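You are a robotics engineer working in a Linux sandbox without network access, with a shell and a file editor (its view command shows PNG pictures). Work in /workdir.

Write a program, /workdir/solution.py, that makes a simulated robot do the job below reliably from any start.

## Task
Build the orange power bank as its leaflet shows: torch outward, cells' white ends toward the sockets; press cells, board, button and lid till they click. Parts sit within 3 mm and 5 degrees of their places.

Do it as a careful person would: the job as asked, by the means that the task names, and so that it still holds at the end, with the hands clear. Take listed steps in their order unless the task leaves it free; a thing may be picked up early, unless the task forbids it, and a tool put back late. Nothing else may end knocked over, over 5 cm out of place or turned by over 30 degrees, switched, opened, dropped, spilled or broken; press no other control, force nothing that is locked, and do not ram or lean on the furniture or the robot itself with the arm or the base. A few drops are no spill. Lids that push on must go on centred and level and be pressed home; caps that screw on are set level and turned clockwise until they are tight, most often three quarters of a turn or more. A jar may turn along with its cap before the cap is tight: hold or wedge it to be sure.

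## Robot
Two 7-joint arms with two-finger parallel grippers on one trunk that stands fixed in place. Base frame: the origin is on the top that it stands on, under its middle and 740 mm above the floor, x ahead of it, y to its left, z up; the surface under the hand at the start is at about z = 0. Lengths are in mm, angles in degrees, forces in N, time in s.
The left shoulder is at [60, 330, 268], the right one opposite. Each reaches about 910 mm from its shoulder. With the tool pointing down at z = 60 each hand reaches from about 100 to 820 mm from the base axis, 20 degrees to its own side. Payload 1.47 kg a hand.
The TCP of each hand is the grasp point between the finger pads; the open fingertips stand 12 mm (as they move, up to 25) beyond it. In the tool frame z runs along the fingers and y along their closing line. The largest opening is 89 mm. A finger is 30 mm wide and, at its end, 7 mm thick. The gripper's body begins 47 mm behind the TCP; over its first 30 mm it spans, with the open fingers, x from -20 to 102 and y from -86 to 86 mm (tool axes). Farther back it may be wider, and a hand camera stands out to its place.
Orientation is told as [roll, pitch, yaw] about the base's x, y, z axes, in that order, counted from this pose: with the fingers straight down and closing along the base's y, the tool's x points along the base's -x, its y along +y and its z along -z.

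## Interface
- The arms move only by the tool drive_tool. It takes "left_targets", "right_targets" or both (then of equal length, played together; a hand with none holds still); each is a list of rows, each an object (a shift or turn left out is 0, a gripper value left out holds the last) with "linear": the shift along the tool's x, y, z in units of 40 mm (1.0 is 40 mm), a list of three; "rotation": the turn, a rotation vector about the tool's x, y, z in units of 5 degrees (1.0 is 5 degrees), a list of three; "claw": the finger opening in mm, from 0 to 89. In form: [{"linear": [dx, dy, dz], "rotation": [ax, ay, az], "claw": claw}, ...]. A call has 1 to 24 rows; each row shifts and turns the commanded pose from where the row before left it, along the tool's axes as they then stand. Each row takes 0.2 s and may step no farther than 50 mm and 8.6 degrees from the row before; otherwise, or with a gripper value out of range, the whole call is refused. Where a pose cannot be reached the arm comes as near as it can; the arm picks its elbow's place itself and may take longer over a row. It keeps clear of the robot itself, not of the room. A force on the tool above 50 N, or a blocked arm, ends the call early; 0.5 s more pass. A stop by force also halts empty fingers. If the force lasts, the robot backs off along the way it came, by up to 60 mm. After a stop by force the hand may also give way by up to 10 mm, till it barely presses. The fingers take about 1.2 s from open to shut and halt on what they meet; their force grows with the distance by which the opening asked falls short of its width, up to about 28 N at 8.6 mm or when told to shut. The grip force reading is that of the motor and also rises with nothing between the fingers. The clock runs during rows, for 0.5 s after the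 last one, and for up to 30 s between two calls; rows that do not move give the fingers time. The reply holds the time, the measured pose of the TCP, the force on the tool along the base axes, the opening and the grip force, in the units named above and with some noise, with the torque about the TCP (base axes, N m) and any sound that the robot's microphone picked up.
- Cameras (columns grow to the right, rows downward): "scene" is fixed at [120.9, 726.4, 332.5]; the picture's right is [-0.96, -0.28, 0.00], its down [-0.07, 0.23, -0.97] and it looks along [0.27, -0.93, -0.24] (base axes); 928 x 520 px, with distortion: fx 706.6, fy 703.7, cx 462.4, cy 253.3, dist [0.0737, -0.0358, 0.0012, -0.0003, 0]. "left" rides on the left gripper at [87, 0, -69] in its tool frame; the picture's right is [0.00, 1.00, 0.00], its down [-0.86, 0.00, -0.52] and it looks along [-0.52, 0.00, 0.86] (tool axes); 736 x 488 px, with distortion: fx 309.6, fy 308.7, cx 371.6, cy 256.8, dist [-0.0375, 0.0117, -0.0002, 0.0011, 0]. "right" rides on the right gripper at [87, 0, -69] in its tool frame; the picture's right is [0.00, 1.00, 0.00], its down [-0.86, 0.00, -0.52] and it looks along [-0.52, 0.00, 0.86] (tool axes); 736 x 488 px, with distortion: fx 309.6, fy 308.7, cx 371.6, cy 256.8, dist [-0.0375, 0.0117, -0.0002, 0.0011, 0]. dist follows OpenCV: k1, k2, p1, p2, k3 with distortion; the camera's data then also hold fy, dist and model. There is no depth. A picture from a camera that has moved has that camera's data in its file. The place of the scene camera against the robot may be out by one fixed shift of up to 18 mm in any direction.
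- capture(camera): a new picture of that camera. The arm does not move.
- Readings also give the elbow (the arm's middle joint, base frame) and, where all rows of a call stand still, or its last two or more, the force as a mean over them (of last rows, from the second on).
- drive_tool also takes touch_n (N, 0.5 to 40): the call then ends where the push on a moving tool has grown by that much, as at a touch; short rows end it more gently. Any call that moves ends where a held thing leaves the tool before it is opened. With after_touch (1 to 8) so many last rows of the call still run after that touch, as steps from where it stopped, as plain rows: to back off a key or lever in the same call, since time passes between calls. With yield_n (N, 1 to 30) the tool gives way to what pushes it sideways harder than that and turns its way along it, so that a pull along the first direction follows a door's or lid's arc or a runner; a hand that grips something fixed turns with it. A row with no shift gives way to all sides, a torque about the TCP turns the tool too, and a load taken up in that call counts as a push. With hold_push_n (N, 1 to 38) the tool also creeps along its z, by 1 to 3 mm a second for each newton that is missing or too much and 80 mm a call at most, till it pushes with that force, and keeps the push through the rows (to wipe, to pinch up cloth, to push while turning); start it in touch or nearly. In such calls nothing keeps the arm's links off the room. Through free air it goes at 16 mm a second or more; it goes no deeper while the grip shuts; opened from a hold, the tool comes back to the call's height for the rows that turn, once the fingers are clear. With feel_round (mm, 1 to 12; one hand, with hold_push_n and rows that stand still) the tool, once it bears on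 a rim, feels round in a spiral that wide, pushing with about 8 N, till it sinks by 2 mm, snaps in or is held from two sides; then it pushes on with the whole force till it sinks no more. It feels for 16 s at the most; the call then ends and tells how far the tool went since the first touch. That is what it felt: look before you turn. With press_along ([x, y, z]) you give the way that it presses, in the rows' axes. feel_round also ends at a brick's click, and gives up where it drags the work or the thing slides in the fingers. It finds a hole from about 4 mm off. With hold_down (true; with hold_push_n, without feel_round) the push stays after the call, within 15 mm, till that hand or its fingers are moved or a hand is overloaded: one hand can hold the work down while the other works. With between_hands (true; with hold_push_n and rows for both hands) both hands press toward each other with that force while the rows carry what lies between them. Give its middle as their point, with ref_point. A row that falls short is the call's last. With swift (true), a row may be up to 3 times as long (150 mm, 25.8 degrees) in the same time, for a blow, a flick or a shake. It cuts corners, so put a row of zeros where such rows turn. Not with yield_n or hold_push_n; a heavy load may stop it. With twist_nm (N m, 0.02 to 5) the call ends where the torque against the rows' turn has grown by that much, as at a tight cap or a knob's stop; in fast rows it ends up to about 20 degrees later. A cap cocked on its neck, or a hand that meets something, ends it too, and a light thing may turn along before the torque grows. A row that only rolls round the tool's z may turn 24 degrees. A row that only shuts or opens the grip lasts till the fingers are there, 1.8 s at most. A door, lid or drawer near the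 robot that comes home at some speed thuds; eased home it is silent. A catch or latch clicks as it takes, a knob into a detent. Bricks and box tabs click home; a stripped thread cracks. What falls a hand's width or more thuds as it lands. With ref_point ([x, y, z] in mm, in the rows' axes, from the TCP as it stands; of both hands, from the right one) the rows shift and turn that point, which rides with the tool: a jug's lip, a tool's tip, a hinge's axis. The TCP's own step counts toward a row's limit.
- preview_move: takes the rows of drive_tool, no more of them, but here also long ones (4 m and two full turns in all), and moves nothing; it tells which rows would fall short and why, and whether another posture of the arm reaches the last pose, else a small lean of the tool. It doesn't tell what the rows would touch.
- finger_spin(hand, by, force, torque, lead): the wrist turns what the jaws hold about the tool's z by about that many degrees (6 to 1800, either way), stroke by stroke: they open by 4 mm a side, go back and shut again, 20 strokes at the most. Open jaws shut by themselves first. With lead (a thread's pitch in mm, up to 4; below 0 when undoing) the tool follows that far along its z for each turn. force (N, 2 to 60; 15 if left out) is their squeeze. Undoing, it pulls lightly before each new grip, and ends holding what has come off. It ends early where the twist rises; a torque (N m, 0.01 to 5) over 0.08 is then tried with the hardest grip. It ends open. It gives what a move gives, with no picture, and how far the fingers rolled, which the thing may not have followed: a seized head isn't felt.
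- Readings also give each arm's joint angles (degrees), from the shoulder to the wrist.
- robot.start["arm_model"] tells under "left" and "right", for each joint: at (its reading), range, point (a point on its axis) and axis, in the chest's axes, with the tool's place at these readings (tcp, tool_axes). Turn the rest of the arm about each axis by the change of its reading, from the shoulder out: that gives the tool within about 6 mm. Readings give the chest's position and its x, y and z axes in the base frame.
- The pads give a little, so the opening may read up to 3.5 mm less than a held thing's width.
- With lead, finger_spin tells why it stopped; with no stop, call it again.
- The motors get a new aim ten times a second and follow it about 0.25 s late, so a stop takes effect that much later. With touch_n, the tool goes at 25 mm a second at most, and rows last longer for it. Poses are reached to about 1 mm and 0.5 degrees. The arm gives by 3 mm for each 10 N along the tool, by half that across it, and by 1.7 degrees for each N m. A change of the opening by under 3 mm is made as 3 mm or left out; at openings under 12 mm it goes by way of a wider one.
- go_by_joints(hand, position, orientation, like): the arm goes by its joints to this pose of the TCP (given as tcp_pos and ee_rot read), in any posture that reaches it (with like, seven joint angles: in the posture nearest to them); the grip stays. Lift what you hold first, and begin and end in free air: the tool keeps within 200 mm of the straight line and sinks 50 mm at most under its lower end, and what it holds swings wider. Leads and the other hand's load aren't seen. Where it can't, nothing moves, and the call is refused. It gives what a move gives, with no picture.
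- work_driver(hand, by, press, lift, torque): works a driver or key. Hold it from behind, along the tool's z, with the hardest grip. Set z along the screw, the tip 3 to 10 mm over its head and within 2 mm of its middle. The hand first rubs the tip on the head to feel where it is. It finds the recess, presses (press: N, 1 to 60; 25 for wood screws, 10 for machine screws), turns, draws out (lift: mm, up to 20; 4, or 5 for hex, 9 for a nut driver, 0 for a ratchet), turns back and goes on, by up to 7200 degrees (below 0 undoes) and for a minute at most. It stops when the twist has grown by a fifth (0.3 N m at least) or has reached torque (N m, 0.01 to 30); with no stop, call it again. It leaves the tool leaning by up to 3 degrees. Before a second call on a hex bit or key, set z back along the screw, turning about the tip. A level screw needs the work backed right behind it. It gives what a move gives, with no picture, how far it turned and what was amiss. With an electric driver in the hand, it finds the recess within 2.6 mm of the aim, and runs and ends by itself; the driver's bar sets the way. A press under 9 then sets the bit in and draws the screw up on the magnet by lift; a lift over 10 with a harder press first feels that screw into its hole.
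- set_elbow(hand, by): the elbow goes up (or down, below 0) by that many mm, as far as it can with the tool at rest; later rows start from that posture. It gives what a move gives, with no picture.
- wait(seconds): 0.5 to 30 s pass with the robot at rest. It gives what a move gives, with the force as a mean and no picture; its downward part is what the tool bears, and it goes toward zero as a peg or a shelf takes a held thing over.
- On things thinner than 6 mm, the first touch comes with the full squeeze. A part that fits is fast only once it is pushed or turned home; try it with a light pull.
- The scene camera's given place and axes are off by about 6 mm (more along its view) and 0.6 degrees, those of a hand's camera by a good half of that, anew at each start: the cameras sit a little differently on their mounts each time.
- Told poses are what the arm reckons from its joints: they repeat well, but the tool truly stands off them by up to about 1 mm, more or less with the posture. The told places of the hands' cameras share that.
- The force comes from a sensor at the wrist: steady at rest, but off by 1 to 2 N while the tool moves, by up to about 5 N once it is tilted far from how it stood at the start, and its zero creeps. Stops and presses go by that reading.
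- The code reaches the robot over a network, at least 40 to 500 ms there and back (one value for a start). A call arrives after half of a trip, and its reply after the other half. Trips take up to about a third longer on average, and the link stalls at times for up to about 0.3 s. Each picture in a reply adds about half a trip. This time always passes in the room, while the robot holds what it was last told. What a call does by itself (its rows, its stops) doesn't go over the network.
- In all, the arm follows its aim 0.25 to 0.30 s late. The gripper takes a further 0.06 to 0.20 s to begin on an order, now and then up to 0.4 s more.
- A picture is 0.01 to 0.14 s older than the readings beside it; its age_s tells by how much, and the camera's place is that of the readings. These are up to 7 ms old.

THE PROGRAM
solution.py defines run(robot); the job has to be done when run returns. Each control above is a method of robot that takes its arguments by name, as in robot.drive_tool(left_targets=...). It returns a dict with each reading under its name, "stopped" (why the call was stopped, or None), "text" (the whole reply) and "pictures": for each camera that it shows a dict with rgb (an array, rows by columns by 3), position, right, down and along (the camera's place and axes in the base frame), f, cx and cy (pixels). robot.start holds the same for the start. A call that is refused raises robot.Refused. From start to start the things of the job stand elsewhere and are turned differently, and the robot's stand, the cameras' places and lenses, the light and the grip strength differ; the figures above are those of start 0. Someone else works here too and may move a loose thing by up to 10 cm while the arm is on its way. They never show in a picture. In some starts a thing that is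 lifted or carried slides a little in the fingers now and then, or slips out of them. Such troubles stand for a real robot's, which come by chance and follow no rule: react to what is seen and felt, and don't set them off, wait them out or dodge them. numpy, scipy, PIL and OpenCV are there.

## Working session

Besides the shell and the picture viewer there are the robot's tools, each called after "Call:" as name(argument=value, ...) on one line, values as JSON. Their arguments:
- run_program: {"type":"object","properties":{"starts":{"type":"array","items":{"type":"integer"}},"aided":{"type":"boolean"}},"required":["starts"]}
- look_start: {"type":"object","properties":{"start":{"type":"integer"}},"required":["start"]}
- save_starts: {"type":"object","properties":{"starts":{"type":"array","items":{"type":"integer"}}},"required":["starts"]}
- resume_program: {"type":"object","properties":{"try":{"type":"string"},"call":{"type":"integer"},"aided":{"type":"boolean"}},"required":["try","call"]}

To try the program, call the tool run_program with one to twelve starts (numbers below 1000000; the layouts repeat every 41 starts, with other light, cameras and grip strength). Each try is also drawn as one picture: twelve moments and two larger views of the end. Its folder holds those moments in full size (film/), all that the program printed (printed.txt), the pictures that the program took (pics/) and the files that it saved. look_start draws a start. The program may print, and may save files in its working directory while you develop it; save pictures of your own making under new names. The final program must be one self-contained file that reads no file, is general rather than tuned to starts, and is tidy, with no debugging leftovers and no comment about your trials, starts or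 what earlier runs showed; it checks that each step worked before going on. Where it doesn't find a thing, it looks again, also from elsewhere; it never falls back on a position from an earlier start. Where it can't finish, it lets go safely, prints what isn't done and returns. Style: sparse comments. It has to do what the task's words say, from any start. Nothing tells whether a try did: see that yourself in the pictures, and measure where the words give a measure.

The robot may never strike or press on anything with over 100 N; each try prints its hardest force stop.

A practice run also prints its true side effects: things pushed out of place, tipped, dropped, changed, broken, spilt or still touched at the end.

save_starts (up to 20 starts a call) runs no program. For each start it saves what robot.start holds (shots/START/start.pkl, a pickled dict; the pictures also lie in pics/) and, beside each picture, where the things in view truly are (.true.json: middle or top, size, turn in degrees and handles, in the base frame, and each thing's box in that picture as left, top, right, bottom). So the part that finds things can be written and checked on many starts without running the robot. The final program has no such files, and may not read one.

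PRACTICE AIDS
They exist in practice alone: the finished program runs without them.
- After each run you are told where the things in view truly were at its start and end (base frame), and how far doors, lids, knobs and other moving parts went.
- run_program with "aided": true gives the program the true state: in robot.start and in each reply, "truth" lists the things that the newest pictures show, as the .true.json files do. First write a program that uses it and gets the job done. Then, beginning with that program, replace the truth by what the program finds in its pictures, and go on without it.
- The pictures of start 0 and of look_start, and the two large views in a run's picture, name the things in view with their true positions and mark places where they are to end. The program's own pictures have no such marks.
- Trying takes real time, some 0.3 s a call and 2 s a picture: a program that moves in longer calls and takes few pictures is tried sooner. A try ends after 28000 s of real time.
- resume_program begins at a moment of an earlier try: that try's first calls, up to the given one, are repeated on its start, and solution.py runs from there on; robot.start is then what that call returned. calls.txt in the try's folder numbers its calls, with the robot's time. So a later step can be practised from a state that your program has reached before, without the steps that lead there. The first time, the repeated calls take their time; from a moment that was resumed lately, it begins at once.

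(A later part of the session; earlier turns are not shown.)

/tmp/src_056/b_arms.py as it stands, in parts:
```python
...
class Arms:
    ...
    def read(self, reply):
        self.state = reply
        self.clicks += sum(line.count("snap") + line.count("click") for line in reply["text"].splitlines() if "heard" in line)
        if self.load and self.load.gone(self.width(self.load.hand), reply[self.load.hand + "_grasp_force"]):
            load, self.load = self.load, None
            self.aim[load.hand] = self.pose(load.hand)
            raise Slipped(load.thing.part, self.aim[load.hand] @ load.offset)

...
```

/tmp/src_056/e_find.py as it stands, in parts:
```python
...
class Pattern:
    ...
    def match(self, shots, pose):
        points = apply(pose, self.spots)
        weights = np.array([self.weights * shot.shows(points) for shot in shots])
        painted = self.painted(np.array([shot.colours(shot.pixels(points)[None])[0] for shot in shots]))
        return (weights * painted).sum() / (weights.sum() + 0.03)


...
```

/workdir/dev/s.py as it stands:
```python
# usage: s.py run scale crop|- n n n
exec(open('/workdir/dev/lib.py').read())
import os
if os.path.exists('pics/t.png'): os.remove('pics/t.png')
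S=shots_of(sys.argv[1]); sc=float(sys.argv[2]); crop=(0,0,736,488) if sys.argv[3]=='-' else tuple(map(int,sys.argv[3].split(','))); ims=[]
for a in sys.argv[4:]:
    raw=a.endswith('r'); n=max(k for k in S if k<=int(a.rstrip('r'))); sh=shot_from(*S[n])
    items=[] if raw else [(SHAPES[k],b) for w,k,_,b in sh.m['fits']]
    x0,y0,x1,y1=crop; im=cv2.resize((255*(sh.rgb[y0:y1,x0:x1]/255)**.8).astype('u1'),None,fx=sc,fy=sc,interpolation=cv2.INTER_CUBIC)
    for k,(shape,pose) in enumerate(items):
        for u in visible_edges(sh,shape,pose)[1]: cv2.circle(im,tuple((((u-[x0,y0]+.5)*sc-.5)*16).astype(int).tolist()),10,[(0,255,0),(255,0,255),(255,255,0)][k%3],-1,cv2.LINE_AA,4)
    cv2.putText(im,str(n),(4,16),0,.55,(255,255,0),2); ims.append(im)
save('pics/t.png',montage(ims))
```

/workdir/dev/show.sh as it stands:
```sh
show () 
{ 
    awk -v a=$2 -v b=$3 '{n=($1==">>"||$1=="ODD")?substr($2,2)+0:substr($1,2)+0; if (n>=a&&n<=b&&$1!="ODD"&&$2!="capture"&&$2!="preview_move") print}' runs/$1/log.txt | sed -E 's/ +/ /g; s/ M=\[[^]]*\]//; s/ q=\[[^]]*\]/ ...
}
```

```bash
cd /workdir && . dev/show.sh; grep -n "heard" runs/056_start125/log.txt | cut -c1-60,200-330 | grep -v ODD | head -12; echo; grep -h "heard" runs/0*/log.txt | grep -v ^ODD | awk '{print $2}' | sort | uniq -c; W=170 show 056_start125 412 452
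```

```text
328:#221 drive_tool left {} t=350.1 p=[144.2, -58.7, 45.1] r
378:#258 drive_tool left {'touch_n': 3} t=410.4 p=[166.0, -6 snap', "stopped in row 11 (left hand): the force on the tool changed by as much as was asked; the commanded pose now lies on the r
433:#298 drive_tool left {} t=470.0 p=[131.6, -131.5, 45.2] 
488:#339 drive_tool left {} t=529.4 p=[153.2, -136.0, 45.3] 
686:#495 drive_tool left {} t=740.5 p=[131.1, -178.6, 55.3] ']
1016:#739 go_by_joints left {} t=1168.8 p=[288.1, -193.7, 10=[53.4, 32.8, 16.2, 93.3, -10.6, 61.7, -13.9] ['heard: pop']
1145:#822 drive_tool left {} t=1325.4 p=[272.3, -188.3, 43.0
1291:#933 drive_tool left {} t=1466.8 p=[274.6, -200.7, 53.7]
1601:#1181 drive_tool left {} t=1816.9 p=[235.8, -232.6, 52.']

    544 drive_tool
      3 go_by_joints
#412 drive_tool left {'touch_n': 4} t=622.1 p=[130.8, -183.8, 43.6] r=[-0.1, 0.2, -100.8] F=[0.0, -0.8, -0.2] w=31.1 g=22.9
#413 drive_tool left {} t=623.2 p=[130.9, -184.4, 47.3] r=[-0.1, 0.1, -100.8] F=[0.2, -0.6, -0.3] w=31.1 g=23.2
#414 drive_tool left {'touch_n': 4} t=624.7 p=[131.0, -184.1, 43.2] r=[-0.1, 0.2, -100.8] F=[0.1, -0.5, -0.1] w=31.1 g=23.5
#415 drive_tool left {'touch_n': 4} t=626.4 p=[131.0, -184.6, 42.0] r=[-0.1, 0.2, -100.8] F=[-0.1, -0.6, 0.6] w=31.1 g=23.2 ["stopped in row 5 (left hand): the force on t
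>> #415 down board [-0.11 0.5 -4.04 0.1 0.2 0.01] -1.5 
#416 drive_tool left {} t=627.6 p=[131.0, -184.5, 46.5] r=[-0.1, 0.1, -100.8] F=[-0.2, -0.7, -0.1] w=31.1 g=23.3
#417 drive_tool left {} t=628.8 p=[131.9, -181.2, 54.9] r=[-0.1, 0.1, -100.8] F=[-0.2, -0.9, -0.2] w=31.1 g=22.9
#418 wait None {'seconds': 0.5}
>> #419 shell [ 2.58 0.12 0.08 -0. 0. 0.12] 0.98 | true-fit [ 0.1 -0.1 -0.7] -0 tilt 0
#420 drive_tool left {'touch_n': 4} t=632.1 p=[131.6, -181.5, 43.9] r=[-0.1, 0.2, -100.8] F=[0.0, -0.8, 0.1] w=31.1 g=23.0
#421 drive_tool left {} t=633.3 p=[132.0, -182.4, 48.1] r=[-0.1, 0.1, -100.8] F=[-0.1, -0.8, -0.3] w=31.1 g=23.6
#422 drive_tool left {'touch_n': 4} t=634.7 p=[132.0, -182.3, 44.3] r=[-0.1, 0.2, -100.8] F=[0.0, -0.8, -0.3] w=31.1 g=23.2
#423 drive_tool left {} t=635.9 p=[131.7, -182.2, 47.8] r=[-0.1, 0.1, -100.8] F=[0.0, -0.8, -0.3] w=31.1 g=23.3
#424 drive_tool left {'touch_n': 4} t=637.2 p=[131.8, -182.0, 44.0] r=[-0.1, 0.2, -100.8] F=[0.0, -0.9, -0.1] w=31.1 g=23.2
#425 drive_tool left {} t=638.4 p=[130.9, -182.1, 48.6] r=[-0.1, 0.1, -100.8] F=[-0.1, -0.8, -0.3] w=31.1 g=23.9
#426 drive_tool left {'touch_n': 4} t=639.7 p=[130.8, -182.2, 43.8] r=[-0.1, 0.2, -100.8] F=[0.1, -0.7, -0.4] w=31.1 g=22.8
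#427 drive_tool left {'touch_n': 4} t=641.8 p=[130.9, -182.3, 40.0] r=[-0.1, 0.2, -100.8] F=[-0.1, -0.9, 0.1] w=31.1 g=23.4 ["stopped in row 7 (left hand): the force on t
>> #427 down board [-0.09 -0.29 -1.96 0.1 0.2 0.13] -1.5 
#428 drive_tool left {} t=643.6 p=[130.9, -182.5, 39.9] r=[-0.1, 0.2, -100.5] F=[-0.1, -0.8, -0.2] w=35.1 g=0.1
#429 drive_tool left {} t=645.2 p=[131.1, -182.3, 54.2] r=[-0.1, 0.1, -100.5] F=[0.1, -0.7, -0.1] w=35.1 g=0.0
#430 drive_tool left {} t=646.4 p=[131.0, -182.3, 82.1] r=[-0.1, 0.2, -100.5] F=[0.0, -0.7, 0.0] w=35.1 g=0.0
#431 drive_tool left {} t=648.3 p=[131.0, -182.4, 82.1] r=[-0.1, 0.2, -100.5] F=[0.0, -0.8, 0.1] w=60.3 g=0.1
#432 wait None {'seconds': 0.5}
>> #433 shell [-4.79 -0.52 0.88 -0.01 -0.06 -0.29] 0.95 | true-fit [-0.3 0.1 -1.6] -0 tilt 0
>> #433 check board [ 1.73 0.46 -0.08 0.11 0.12 0.54] 0.93 | true-fit [ 0.2 0.1 -0.6] -1 tilt 0
>> #433 paint board 0.97
#435 drive_tool left {} t=652.5 p=[131.0, -182.4, 82.0] r=[-0.1, 0.2, -100.5] F=[0.0, -0.7, -0.1] w=0.0 g=22.7
#436 drive_tool left {} t=653.7 p=[131.7, -179.0, 63.4] r=[-0.1, 0.2, -100.5] F=[0.0, -0.9, 0.0] w=0.0 g=22.8
#437 drive_tool left {'touch_n': 3} t=655.0 p=[131.6, -179.3, 53.5] r=[-0.1, 0.2, -100.5] F=[0.2, -0.6, 0.0] w=0.0 g=22.4
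#438 drive_tool left {'touch_n': 3} t=658.1 p=[131.5, -179.1, 42.6] r=[-0.1, 0.2, -100.5] F=[-0.1, -0.8, 0.5] w=0.0 g=22.8 ["stopped in row 11 (left hand): the force on t
>> #438 touch board [ 1.37 0.57 0.47 0.1 0.2 -0.46] [-0.1 -0.8 0.5] 
#439 drive_tool left {} t=659.8 p=[131.4, -179.9, 42.5] r=[-0.1, 0.1, -100.6] F=[-0.3, 0.8, 4.3] w=0.0 g=21.4
#440 drive_tool left {} t=661.1 p=[131.4, -181.2, 42.4] r=[0.1, -0.1, -100.5] F=[0.5, 2.0, 8.9] w=0.0 g=22.3
#441 drive_tool left {} t=662.5 p=[131.4, -181.3, 42.4] r=[0.1, -0.2, -100.5] F=[0.7, 3.3, 12.3] w=0.0 g=21.9
#442 drive_tool left {} t=664.1 p=[131.3, -181.4, 42.3] r=[0.1, -0.4, -100.5] F=[0.8, 2.8, 15.2] w=0.0 g=21.9
#443 drive_tool left {} t=665.6 p=[131.3, -181.5, 42.3] r=[0.2, -0.6, -100.5] F=[0.5, 4.3, 20.5] w=0.0 g=21.9
#444 drive_tool left {} t=667.2 p=[131.3, -181.4, 42.2] r=[0.2, -0.7, -100.5] F=[0.7, 4.6, 23.5] w=0.0 g=22.4
#445 drive_tool left {} t=668.7 p=[131.3, -181.4, 42.2] r=[0.3, -0.9, -100.6] F=[0.6, 5.1, 26.5] w=0.0 g=22.4
#446 drive_tool left {} t=670.4 p=[131.3, -181.3, 42.1] r=[0.3, -1.1, -100.6] F=[0.5, 6.8, 31.7] w=0.0 g=22.3
#447 drive_tool left {} t=671.9 p=[131.3, -181.3, 42.1] r=[0.4, -1.2, -100.6] F=[0.2, 7.3, 34.7] w=0.0 g=21.7
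#448 drive_tool left {} t=673.5 p=[131.3, -181.2, 42.0] r=[0.5, -1.4, -100.6] F=[0.5, 7.4, 37.8] w=0.0 g=22.4
#449 drive_tool left {} t=675.1 p=[131.3, -181.2, 42.0] r=[0.6, -1.5, -100.6] F=[1.5, 8.9, 43.1] w=0.0 g=21.9
#450 drive_tool left {} t=676.4 p=[131.3, -181.2, 42.0] r=[0.6, -1.7, -100.6] F=[1.6, 8.0, 44.2] w=0.0 g=21.5
#451 drive_tool left {} t=677.8 p=[131.2, -181.1, 42.0] r=[0.8, -1.8, -100.6] F=[1.6, 8.1, 47.4] w=0.0 g=21.9
>> #451 pressed board [-0.65 0.66 1.07 -0.81 -1.8 -0.37] (array([ 1.6, 8.1, 47.4]), 0) 
#452 drive_tool left {} t=680.6 p=[131.1, -179.0, 50.1] r=[-0.1, 0.2, -100.6] F=[-0.1, -0.8, -0.2] w=0.0 g=23.2
```

```bash
cd /workdir && sed -n 686p runs/056_start125/log.txt | cut -c200-; cat > dev/loadst.py <<'E'
import re,glob,sys,numpy as np,collections
np.set_printoptions(precision=1,suppress=True,linewidth=200)
st=collections.defaultdict(list)
for d in sorted(glob.glob('/workdir/runs/0[4-9]*')):
    if int(d.split('/')[-1][:3])<int(sys.argv[1]): continue
    try: L=open(d+'/log.txt').read().split('\n')
    except: continue
    sl=np.zeros(3); last=None
    for l in L:
        if re.match(r'>> #\d+ shut ',l): sl=np.zeros(3)
        m=re.match(r'>> #\d+ SLIDE (.*?) \[(.*?)\]',l)
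        if m: sl=sl+np.array(m[2].split(),float)[:3]
        m=re.match(r'>> #(\d+) load (.*?) \[(.*?)\] ([\d.]+) \| true-fit \[(.*?)\] (\S+) tilt (\S+)',l)
        if m and m[2]!='pad':
            mv=np.array(m[3].split(),float); e=np.array(m[5].split(),float)
            if np.abs(sl).max()>0: print(d.split('/')[-1],m[1],m[2],'slid',sl,'meas',mv[[0,1,2,4]],m[4],'err',e,'tilt',m[7])
            else: st[m[2]].append(np.r_[mv,float(m[4]),e[2]])
for k,v in st.items():
    v=np.array(v); print(k,len(v)); print(np.percentile(v,[1,10,50,90,99],axis=0))
E
python3 dev/loadst.py 43
```

```text
043_start11 229 cell slid [-0.8  1.   2.8] meas [-0.2 -0.  -2.7  0.7] 0.84 err [ 0.5 -0.1  0.5] tilt 13
043_start11 274 cell slid [ 0.1 -2.4  0.3] meas [-0.2 -0.  -0.  -0.5] 0.78 err [1.5 0.1 1.2] tilt 0
043_start16 565 lid slid [ 1.5 -0.7  1.7] meas [-0.2  0.  -1.9  2.1] 0.83 err [-0.3  0.4 -3.5] tilt 2
043_start18 46 torch plate slid [-2.   0.1 -0.6] meas [0.  0.1 0.2 0. ] 0.99 err [ 0.8  0.  -0.3] tilt 0
043_start19 70 torch plate slid [1.1 2.  0.5] meas [0.  1.  0.4 0. ] 0.98 err [ 0.3 -0.4  0.2] tilt 0
043_start19 107 contact plate slid [ 0.3 -2.1  0.7] meas [-0.  -0.5  0.5 -0. ] 0.98 err [-0.7 -0.4  1.1] tilt 0
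044_start4 46 torch plate slid [-2.1 -0.9  2. ] meas [ 0.  -0.6  0.8  0. ] 0.89 err [-3.4 -0.  -2.9] tilt 0
047_start3 247 cell slid [ 0.6 -0.3  2.7] meas [ 1.   0.  -2.7  1.1] 0.68 err [-0.2 -0.5  0.6] tilt 14
048_start41 162 cell slid [ 1.  -1.1  1.5] meas [ 0.2  0.  -1.5  1.2] 0.95 err [-0.7 -0.6  0.6] tilt 1
048_start5 474 button slid [-1.8  0.8 -1.2] meas [ 1.1  0.  -1.1 -1.7] 0.9 err [0.8 0.7 2.1] tilt 0
048_start50 363 board slid [ 0.7 -2.   0.4] meas [ 0.4 -0.  -0.3 -0.2] 0.92 err [ 1.1 -0.4  2. ] tilt 0
049_start3 224 cell slid [-0.7  0.4  2. ] meas [ 0.  -0.  -2.4  0.3] 0.78 err [-0.5 -0.7  0.2] tilt 18
049_start44 640 cell slid [0.6 0.6 3.3] meas [ 0.4  0.  -2.5  0.6] 0.76 err [-0.3  0.2 -0.2] tilt 15
050_start3 203 cell slid [ 1.8 -0.5  1.2] meas [ 0.6 -0.  -1.8  0.2] 0.77 err [-0.3 -1.3  1.3] tilt 8
050_start3 249 cell slid [ 0.5 -0.8  2. ] meas [ 0.3  0.  -1.9  1.4] 0.67 err [-0.3 -0.9  1.2] tilt 15
050_start44 645 cell slid [ 1.9 -0.5 -1. ] meas [-0.5 -0.  -0.3  0.3] 0.92 err [-0.2  0.5  0.9] tilt 7
050_start7 49 torch plate slid [-1.5 -1.4 -0.8] meas [-0.   0.2 -0.6 -0. ] 1.0 err [0.6 0.6 0.4] tilt 0
052_start41 82 lid slid [-0.3 -0.1  5.8] meas [ 0.1 -0.  -6.   0. ] 1.0 err [-0.2 -0.2  0.6] tilt 0
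052_start41 102 lid slid [-0.3 -0.1  5.8] meas [-0.4 -0.  -0.   1.4] 1.0 err [-1.  -0.3 -1.4] tilt 1
052_start41 126 lid slid [-0.3 -0.1  5.8] meas [-0.  0.  0.  0.] 0.99 err [-1.1 -0.7  1.6] tilt 0
052_start41 146 lid slid [-0.3 -0.1  5.8] meas [-0.  0.  0.  0.] 1.0 err [-0.6 -0.4  1.4] tilt 0
052_start41 166 lid slid [-0.3 -0.1  5.8] meas [-0.  0.  0.  0.] 1.0 err [-1.1 -0.3  1. ] tilt 0
053_start85 388 board slid [-0.1 -0.4  2.3] meas [-0.2 -0.  -2.5 -4.2] 0.91 err [-0.6  0.2 -0.2] tilt 4
053_start87 313 cell slid [-2.5 -0.4 -0.3] meas [ 0.   0.   0.8 -0.4] 0.74 err [ 0.7 -0.1  1.1] tilt 23
053_start89 204 cell slid [-1.9 -0.3  1.1] meas [ 0.1 -0.   0.1 -0.2] 0.78 err [-0.9 -0.5 -0. ] tilt 15
054_start83 341 cell slid [ 0.6 -0.9  2.7] meas [-0.4  0.  -3.2  0.7] 0.98 err [-0.5  0.3  0.1] tilt 0
054_start83 569 board slid [0.6 0.5 2.7] meas [ 0.1 -0.  -2.1 -0.9] 0.89 err [-0.8  0.  -0.7] tilt 2
056_start123 535 lid slid [-0.3 -0.1  4.4] meas [ 0.  -0.  -5.5 -0.2] 1.0 err [-0.1  0.2 -0.1] tilt 1
056_start125 360 board slid [-0.5  0.1  3.9] meas [-0.  -0.  -1.8 -0.9] 0.75 err [ 0.4 -0.4 -1.4] tilt 3
056_start125 380 board slid [-0.5  0.1  3.9] meas [-0.1 -0.  -1.7 -0.8] 0.75 err [ 0.2 -0.  -1.2] tilt 3
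056_start125 408 board slid [-0.5  0.1  3.9] meas [-0.2 -0.  -1.7 -0.7] 0.87 err [-0.4 -0.2 -1.5] tilt 3
056_start126 332 cell slid [1.  0.  2.3] meas [-0.6  0.  -1.9  0.2] 0.71 err [-1.2 -0.5  0.2] tilt 15
056_start96 484 lid slid [-0.7 -1.   4.9] meas [-0.1  0.  -5.1 -0.2] 1.0 err [-0.   0.7  0.3] tilt 0
056_start98 84 torch plate slid [ 0.4 -0.8  2. ] meas [ 0.   0.6 -0.4  0. ] 0.99 err [-1.3  0.3 -1.9] tilt 0
056_start98 387 board slid [1.1 0.6 2.6] meas [-0.5 -0.  -3.1 -0.3] 0.84 err [-0.1  0.6  0.5] tilt 1
torch plate 74
[[-0.  -2.1 -0.7 -1.9 -0.  -0.   0.4 -2.3]
 [-0.  -0.5 -0.1 -0.8 -0.  -0.   0.5 -1. ]
 [ 0.  -0.1  0.3 -0.2 -0.  -0.   1.  -0.4]
 [ 0.   0.4  0.6  0.8  0.   0.   1.   0.1]
 [ 0.   1.2  2.   2.8  0.   0.   1.   0.3]]
contact plate 66
[[-0.  -1.2 -0.6 -1.  -0.  -0.   0.7 -3.4]
 [-0.  -0.6 -0.3 -0.8  0.  -0.   0.8 -1.1]
 [ 0.  -0.3  0.1 -0.2  0.  -0.   0.9 -0.1]
 [ 0.   0.3  0.6  0.3  0.   0.   1.   0.4]
 [ 0.   0.8  0.9  1.1  0.   0.   1.   0.9]]
socket plate 69
[[-0.  -1.5 -1.2 -1.  -0.  -0.   0.5 -1.5]
 [-0.  -0.9 -0.4 -0.2 -0.  -0.   0.7 -0.7]
 [ 0.  -0.6 -0.1  0.2  0.   0.   0.8  0. ]
 [ 0.   0.4  0.4  0.3  0.   0.   0.9  0.8]
 [ 0.   0.8  0.6  0.6  0.   0.   1.   2.4]]
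cell 243
[[-1.2 -0.  -1.7  0.  -2.9 -0.   0.6 -1. ]
 [-0.5 -0.  -0.7  0.  -0.8 -0.   0.7 -0.2]
 [-0.   0.   0.   0.   0.1  0.   0.8  0.5]
 [ 0.8  0.   0.6  0.   1.1  0.   0.9  1.3]
 [ 1.3  0.   1.7  0.   2.9  0.   1.   2.2]]
board 60
[[-1.3 -0.  -1.7  0.  -5.1  0.   0.6 -3.1]
 [-0.9 -0.  -1.4 -0.  -0.6  0.   0.7 -0.7]
 [ 0.4 -0.  -0.7 -0.   0.2  0.   0.9  0.9]
 [ 1.1 -0.   0.1  0.   1.2  0.   0.9  1.5]
 [ 2.3  0.   1.   0.   1.6  0.   1.   1.8]]
button 70
[[-1.7 -0.  -1.6  0.  -4.4  0.   0.7 -0.7]
 [-1.4  0.  -1.4 -0.  -1.6  0.   0.8  0.3]
 [ 0.7  0.  -1.   0.  -0.4  0.   0.9  1.6]
 [ 1.4  0.  -0.6  0.   1.6  0.   1.   2.2]
 [ 1.7  0.   0.2  0.   2.2  0.   1.   2.7]]
lid 85
[[-0.6 -0.  -0.9 -0.  -0.6 -0.1  0.8 -4.2]
 [-0.4 -0.  -0.5  0.  -0.3 -0.1  0.9 -0.8]
 [ 0.   0.  -0.2  0.   0.   0.   1.   0.5]
 [ 0.3  0.   0.1 -0.   0.3  0.   1.   1.2]
 [ 0.6  0.   0.3  0.   0.7  0.1  1.   1.3]]
```

```bash
cd /workdir && . dev/show.sh; W=200 show 056_start125 453 497 | grep -v "^#4[5-7][0-9] drive_tool left {} "; python3 dev/s.py 056_start125 2 220,0,520,400 433r 491r 501r
```

```text
#456 drive_tool left {'touch_n': 3} t=684.6 p=[133.2, -170.7, 53.7] r=[-0.1, 0.2, -100.6] F=[0.0, -0.9, 0.2] w=0.0 g=22.2
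#457 drive_tool left {'touch_n': 3} t=687.4 p=[132.9, -171.2, 44.1] r=[-0.1, 0.2, -100.5] F=[0.0, -0.7, 0.5] w=0.0 g=22.7 ["stopped in row 10 (left hand): the force on the tool changed by as much as w
>> #457 touch board [ 1.39 0.45 -1.03 0.1 0.2 -0.46] [ 0. -0.7 0.5] 
>> #471 pressed board [-2.24 0.64 -0.23 -1. -1.1 -0.16] (array([ 0.5, -1.5, 46.5]), 0) 
#476 drive_tool left {'touch_n': 3} t=715.5 p=[131.2, -183.1, 54.6] r=[-0.1, 0.1, -100.9] F=[0.3, -0.7, 0.1] w=0.0 g=22.3
#477 drive_tool left {'touch_n': 3} t=717.8 p=[131.5, -183.7, 48.8] r=[-0.1, 0.1, -100.8] F=[0.3, -0.9, 0.6] w=0.0 g=21.6 ["stopped in row 8 (left hand): the force on the tool changed by as much as wa
>> #477 touch board [ 0.85 1.45 -5.73 0.1 0.1 -0.16] [ 0.3 -0.9 0.6] 
>> #478 again the board does not click
>> #478 plan board left cost 29 price 0 [ 130.68 -180.34] lift 0.0
#480 go_by_joints left {} t=722.8 p=[130.9, -179.9, 79.8] r=[-0.1, 0.1, -100.8] F=[0.2, -1.0, 0.0] w=42.5 g=0.0 dq=2.3
#482 go_by_joints left {} t=724.4 p=[162.2, -242.1, 80.1] r=[-0.2, 0.2, -100.8] F=[0.0, -0.6, 0.2] w=42.9 g=0.0 dq=0.5
#483 wait None {'seconds': 0.5}
#485 go_by_joints left {} t=727.2 p=[130.9, -179.3, 80.4] r=[-0.1, 0.0, -100.8] F=[0.2, -0.7, 0.3] w=42.9 g=0.0 dq=0.3
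#486 go_by_joints left {} t=728.4 p=[81.8, -195.8, 80.6] r=[-0.1, 0.2, -100.8] F=[0.2, -1.3, 0.5] w=42.9 g=0.1 dq=0.4
#487 wait None {'seconds': 0.5}
#489 go_by_joints left {} t=731.2 p=[131.2, -179.9, 80.0] r=[-0.2, 0.1, -100.8] F=[0.8, -0.8, -0.1] w=42.9 g=0.0 dq=0.1
#490 wait None {'seconds': 0.5}
>> #491 sight board [-1.17 0.31 -1.16 -0.46 -0.76 0.26] 0.92 | true-fit [-0.2 0.2 0.5] -0 tilt 0
>> #491 way board 2.01 [np.float64(-1.14)]
#492 drive_tool left {} t=734.2 p=[131.4, -178.2, 59.4] r=[-0.5, -0.5, -100.8] F=[0.1, -0.6, 0.5] w=42.9 g=0.1
#493 drive_tool left {'touch_n': 5} t=736.8 p=[131.1, -178.5, 37.8] r=[-0.5, -0.5, -100.9] F=[0.1, -0.7, 0.0] w=42.5 g=0.1
#494 drive_tool left {} t=738.8 p=[131.1, -178.5, 38.0] r=[-0.4, -0.5, -100.9] F=[0.3, -0.8, 0.3] w=31.4 g=24.8
>> #494 shut board [-0.36 -0.47 -0.94 -0.06 0.26 0.2 ] (31.4, 24.8, array([ 0.3, -0.8, 0.3])) 
#495 drive_tool left {} t=740.5 p=[131.1, -178.6, 55.3] r=[-0.5, -1.2, -100.8] F=[0.2, -0.8, -2.5] w=31.4 g=24.5 ['heard: snap']
#496 drive_tool left {} t=741.7 p=[131.4, -178.7, 80.3] r=[-0.6, -0.9, -100.8] F=[0.1, -0.8, -2.5] w=31.4 g=25.0
#497 go_by_joints left {} t=742.7 p=[130.4, -180.1, 80.9] r=[0.1, 0.2, -100.8] F=[0.4, -1.0, -2.3] w=31.4 g=24.3 dq=2.3
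```

View /workdir/pics/t.png

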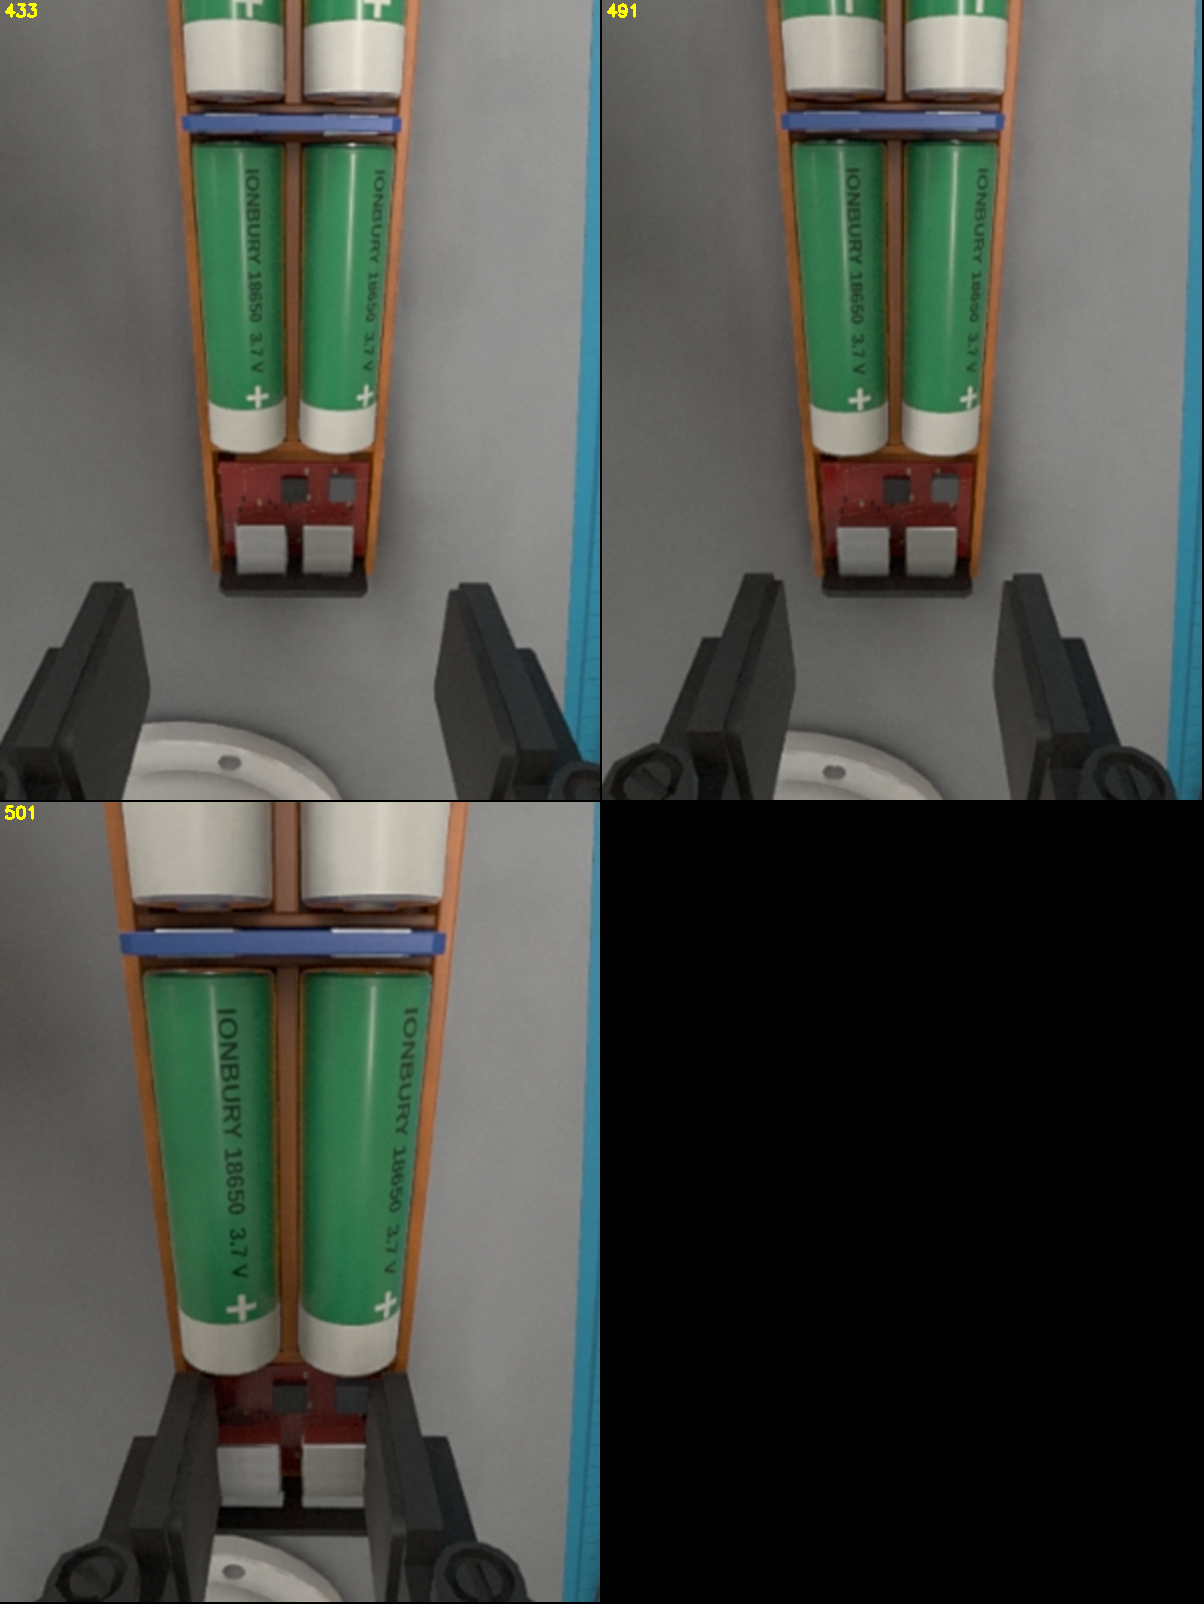

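```bash
cd /workdir && grep -E "^   (find|confirm|hunt)|stock" runs/056_start98/log.txt | cut -c1-90 | grep -E "pad|stock|torch" | head -50; echo; grep -E "^   (find|confirm|hunt)|stock" runs/056_start99/log.txt | cut -c1-90 | grep -E "pad|stock" | head -8;  python3 dev/s.py 056_start98 1 - 26 34 38 462
```

```text
   confirm torch plate 0.20 0.53 [ 145.21 -426.27    4.13]
   find pad rest 0.91 0.44 [ 443.96 -516.46    0.  ]
   find pad rest 0.46 0.27 [ 173.97 -283.47   -0.01]
>> #38 stock 3 1 {'torch plate': 1}
   confirm torch plate 0.76 0.60 [ 145.6  -425.78    4.17]
   find pad rest 0.97 0.41 [ 442.09 -516.76   -0.  ]
   find pad rest 0.79 0.24 [ 501.1  -657.86   -0.  ]
   hunt pad 0.12 0.00 [ 367.92 -285.82   15.68]
   hunt pad 0.12 0.00 [ 372.5  -286.64   15.58]
   hunt pad 0.12 0.00 [ 353.11 -282.9    18.44]
   hunt pad 0.12 0.00 [ 364.43 -284.47   18.07]
   hunt pad 0.12 0.01 [ 378.63 -287.63   15.77]
   hunt pad 0.12 0.00 [ 386.18 -289.02   17.21]
   hunt pad 0.12 0.00 [ 364.88 -283.77   16.52]
   hunt pad 0.12 0.00 [ 372.48 -286.55   15.45]
   hunt pad 0.12 0.00 [ 365.41 -293.16   18.37]
   hunt pad 0.12 0.00 [ 371.39 -291.4    23.36]
   hunt pad 0.12 0.00 [ 352.44 -359.74   16.2 ]
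   hunt pad 0.12 0.00 [ 356.85 -360.86   18.32]
   hunt pad 0.12 0.00 [ 339.76 -357.16   19.37]
   hunt pad 0.12 0.00 [ 349.88 -360.45   19.67]
   hunt pad 0.12 0.00 [ 365.64 -363.2    19.85]
   hunt pad 0.12 0.00 [ 374.65 -361.94   16.92]
   hunt pad 0.12 0.00 [ 354.74 -350.65   18.76]
   hunt pad 0.12 0.00 [ 359.11 -351.64   18.97]
   hunt pad 0.12 0.00 [ 353.3  -361.11   17.36]
   hunt pad 0.12 0.00 [ 356.84 -365.73   23.03]
   hunt pad 0.00 0.47 [ 410.33 -510.07   11.02]
   hunt pad 0.00 0.51 [ 410.46 -509.91   17.51]
   hunt pad 0.00 0.24 [ 409.19 -517.24    2.47]
   hunt pad 0.00 0.57 [ 473.81 -511.62   14.52]
   hunt pad 0.00 0.26 [ 477.17 -518.91    6.72]
   hunt pad 0.00 0.73 [ 475.49 -521.5     9.49]
   hunt pad 0.00 0.28 [ 142.6  -441.      7.49]
   hunt pad 0.00 0.44 [ 467.97 -653.77   -2.62]
   hunt pad 0.00 0.35 [ 142.67 -441.96    8.16]
   hunt pad 0.00 0.28 [ 149.26 -433.68   16.02]
   hunt pad 0.00 0.25 [ 348.58 -678.25   -1.48]
   hunt pad 0.00 0.22 [ 301.02 -672.54   -2.72]
   hunt pad 0.12 0.00 [ 367.92 -285.82   15.68]
   hunt pad 0.12 0.00 [ 372.5  -286.64   15.58]
   hunt pad 0.12 0.00 [ 353.11 -282.9    18.44]
   hunt pad 0.12 0.00 [ 364.43 -284.47   18.07]
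   hunt pad 0.12 0.01 [ 378.63 -287.63   15.77]
   hunt pad 0.12 0.00 [ 386.18 -289.02   17.21]
   hunt pad 0.12 0.00 [ 364.88 -283.77   16.52]
   hunt pad 0.12 0.00 [ 372.48 -286.55   15.45]
   hunt pad 0.12 0.00 [ 365.41 -293.16   18.37]
   hunt pad 0.12 0.00 [ 371.39 -291.4    23.36]
   hunt pad 0.12 0.00 [ 352.44 -359.74   16.2 ]

   find pad rest 0.69 0.39 [ 464.06 -543.83    0.04]
   find pad rest 0.58 0.36 [ 175.86 -387.15    0.01]
>> #38 stock 3 1 {'pad': 2}
   find pad rest 0.91 0.45 [ 464.57 -546.48    0.06]
   find pad rest 0.66 0.10 [530.28 -21.54   0.  ]
>> #50 stock 7 1 {}
   find pad rest 0.87 0.50 [ 464.11 -544.99    0.05]
   find pad rest 0.48 0.17 [264.71 -34.11   0.  ]
```

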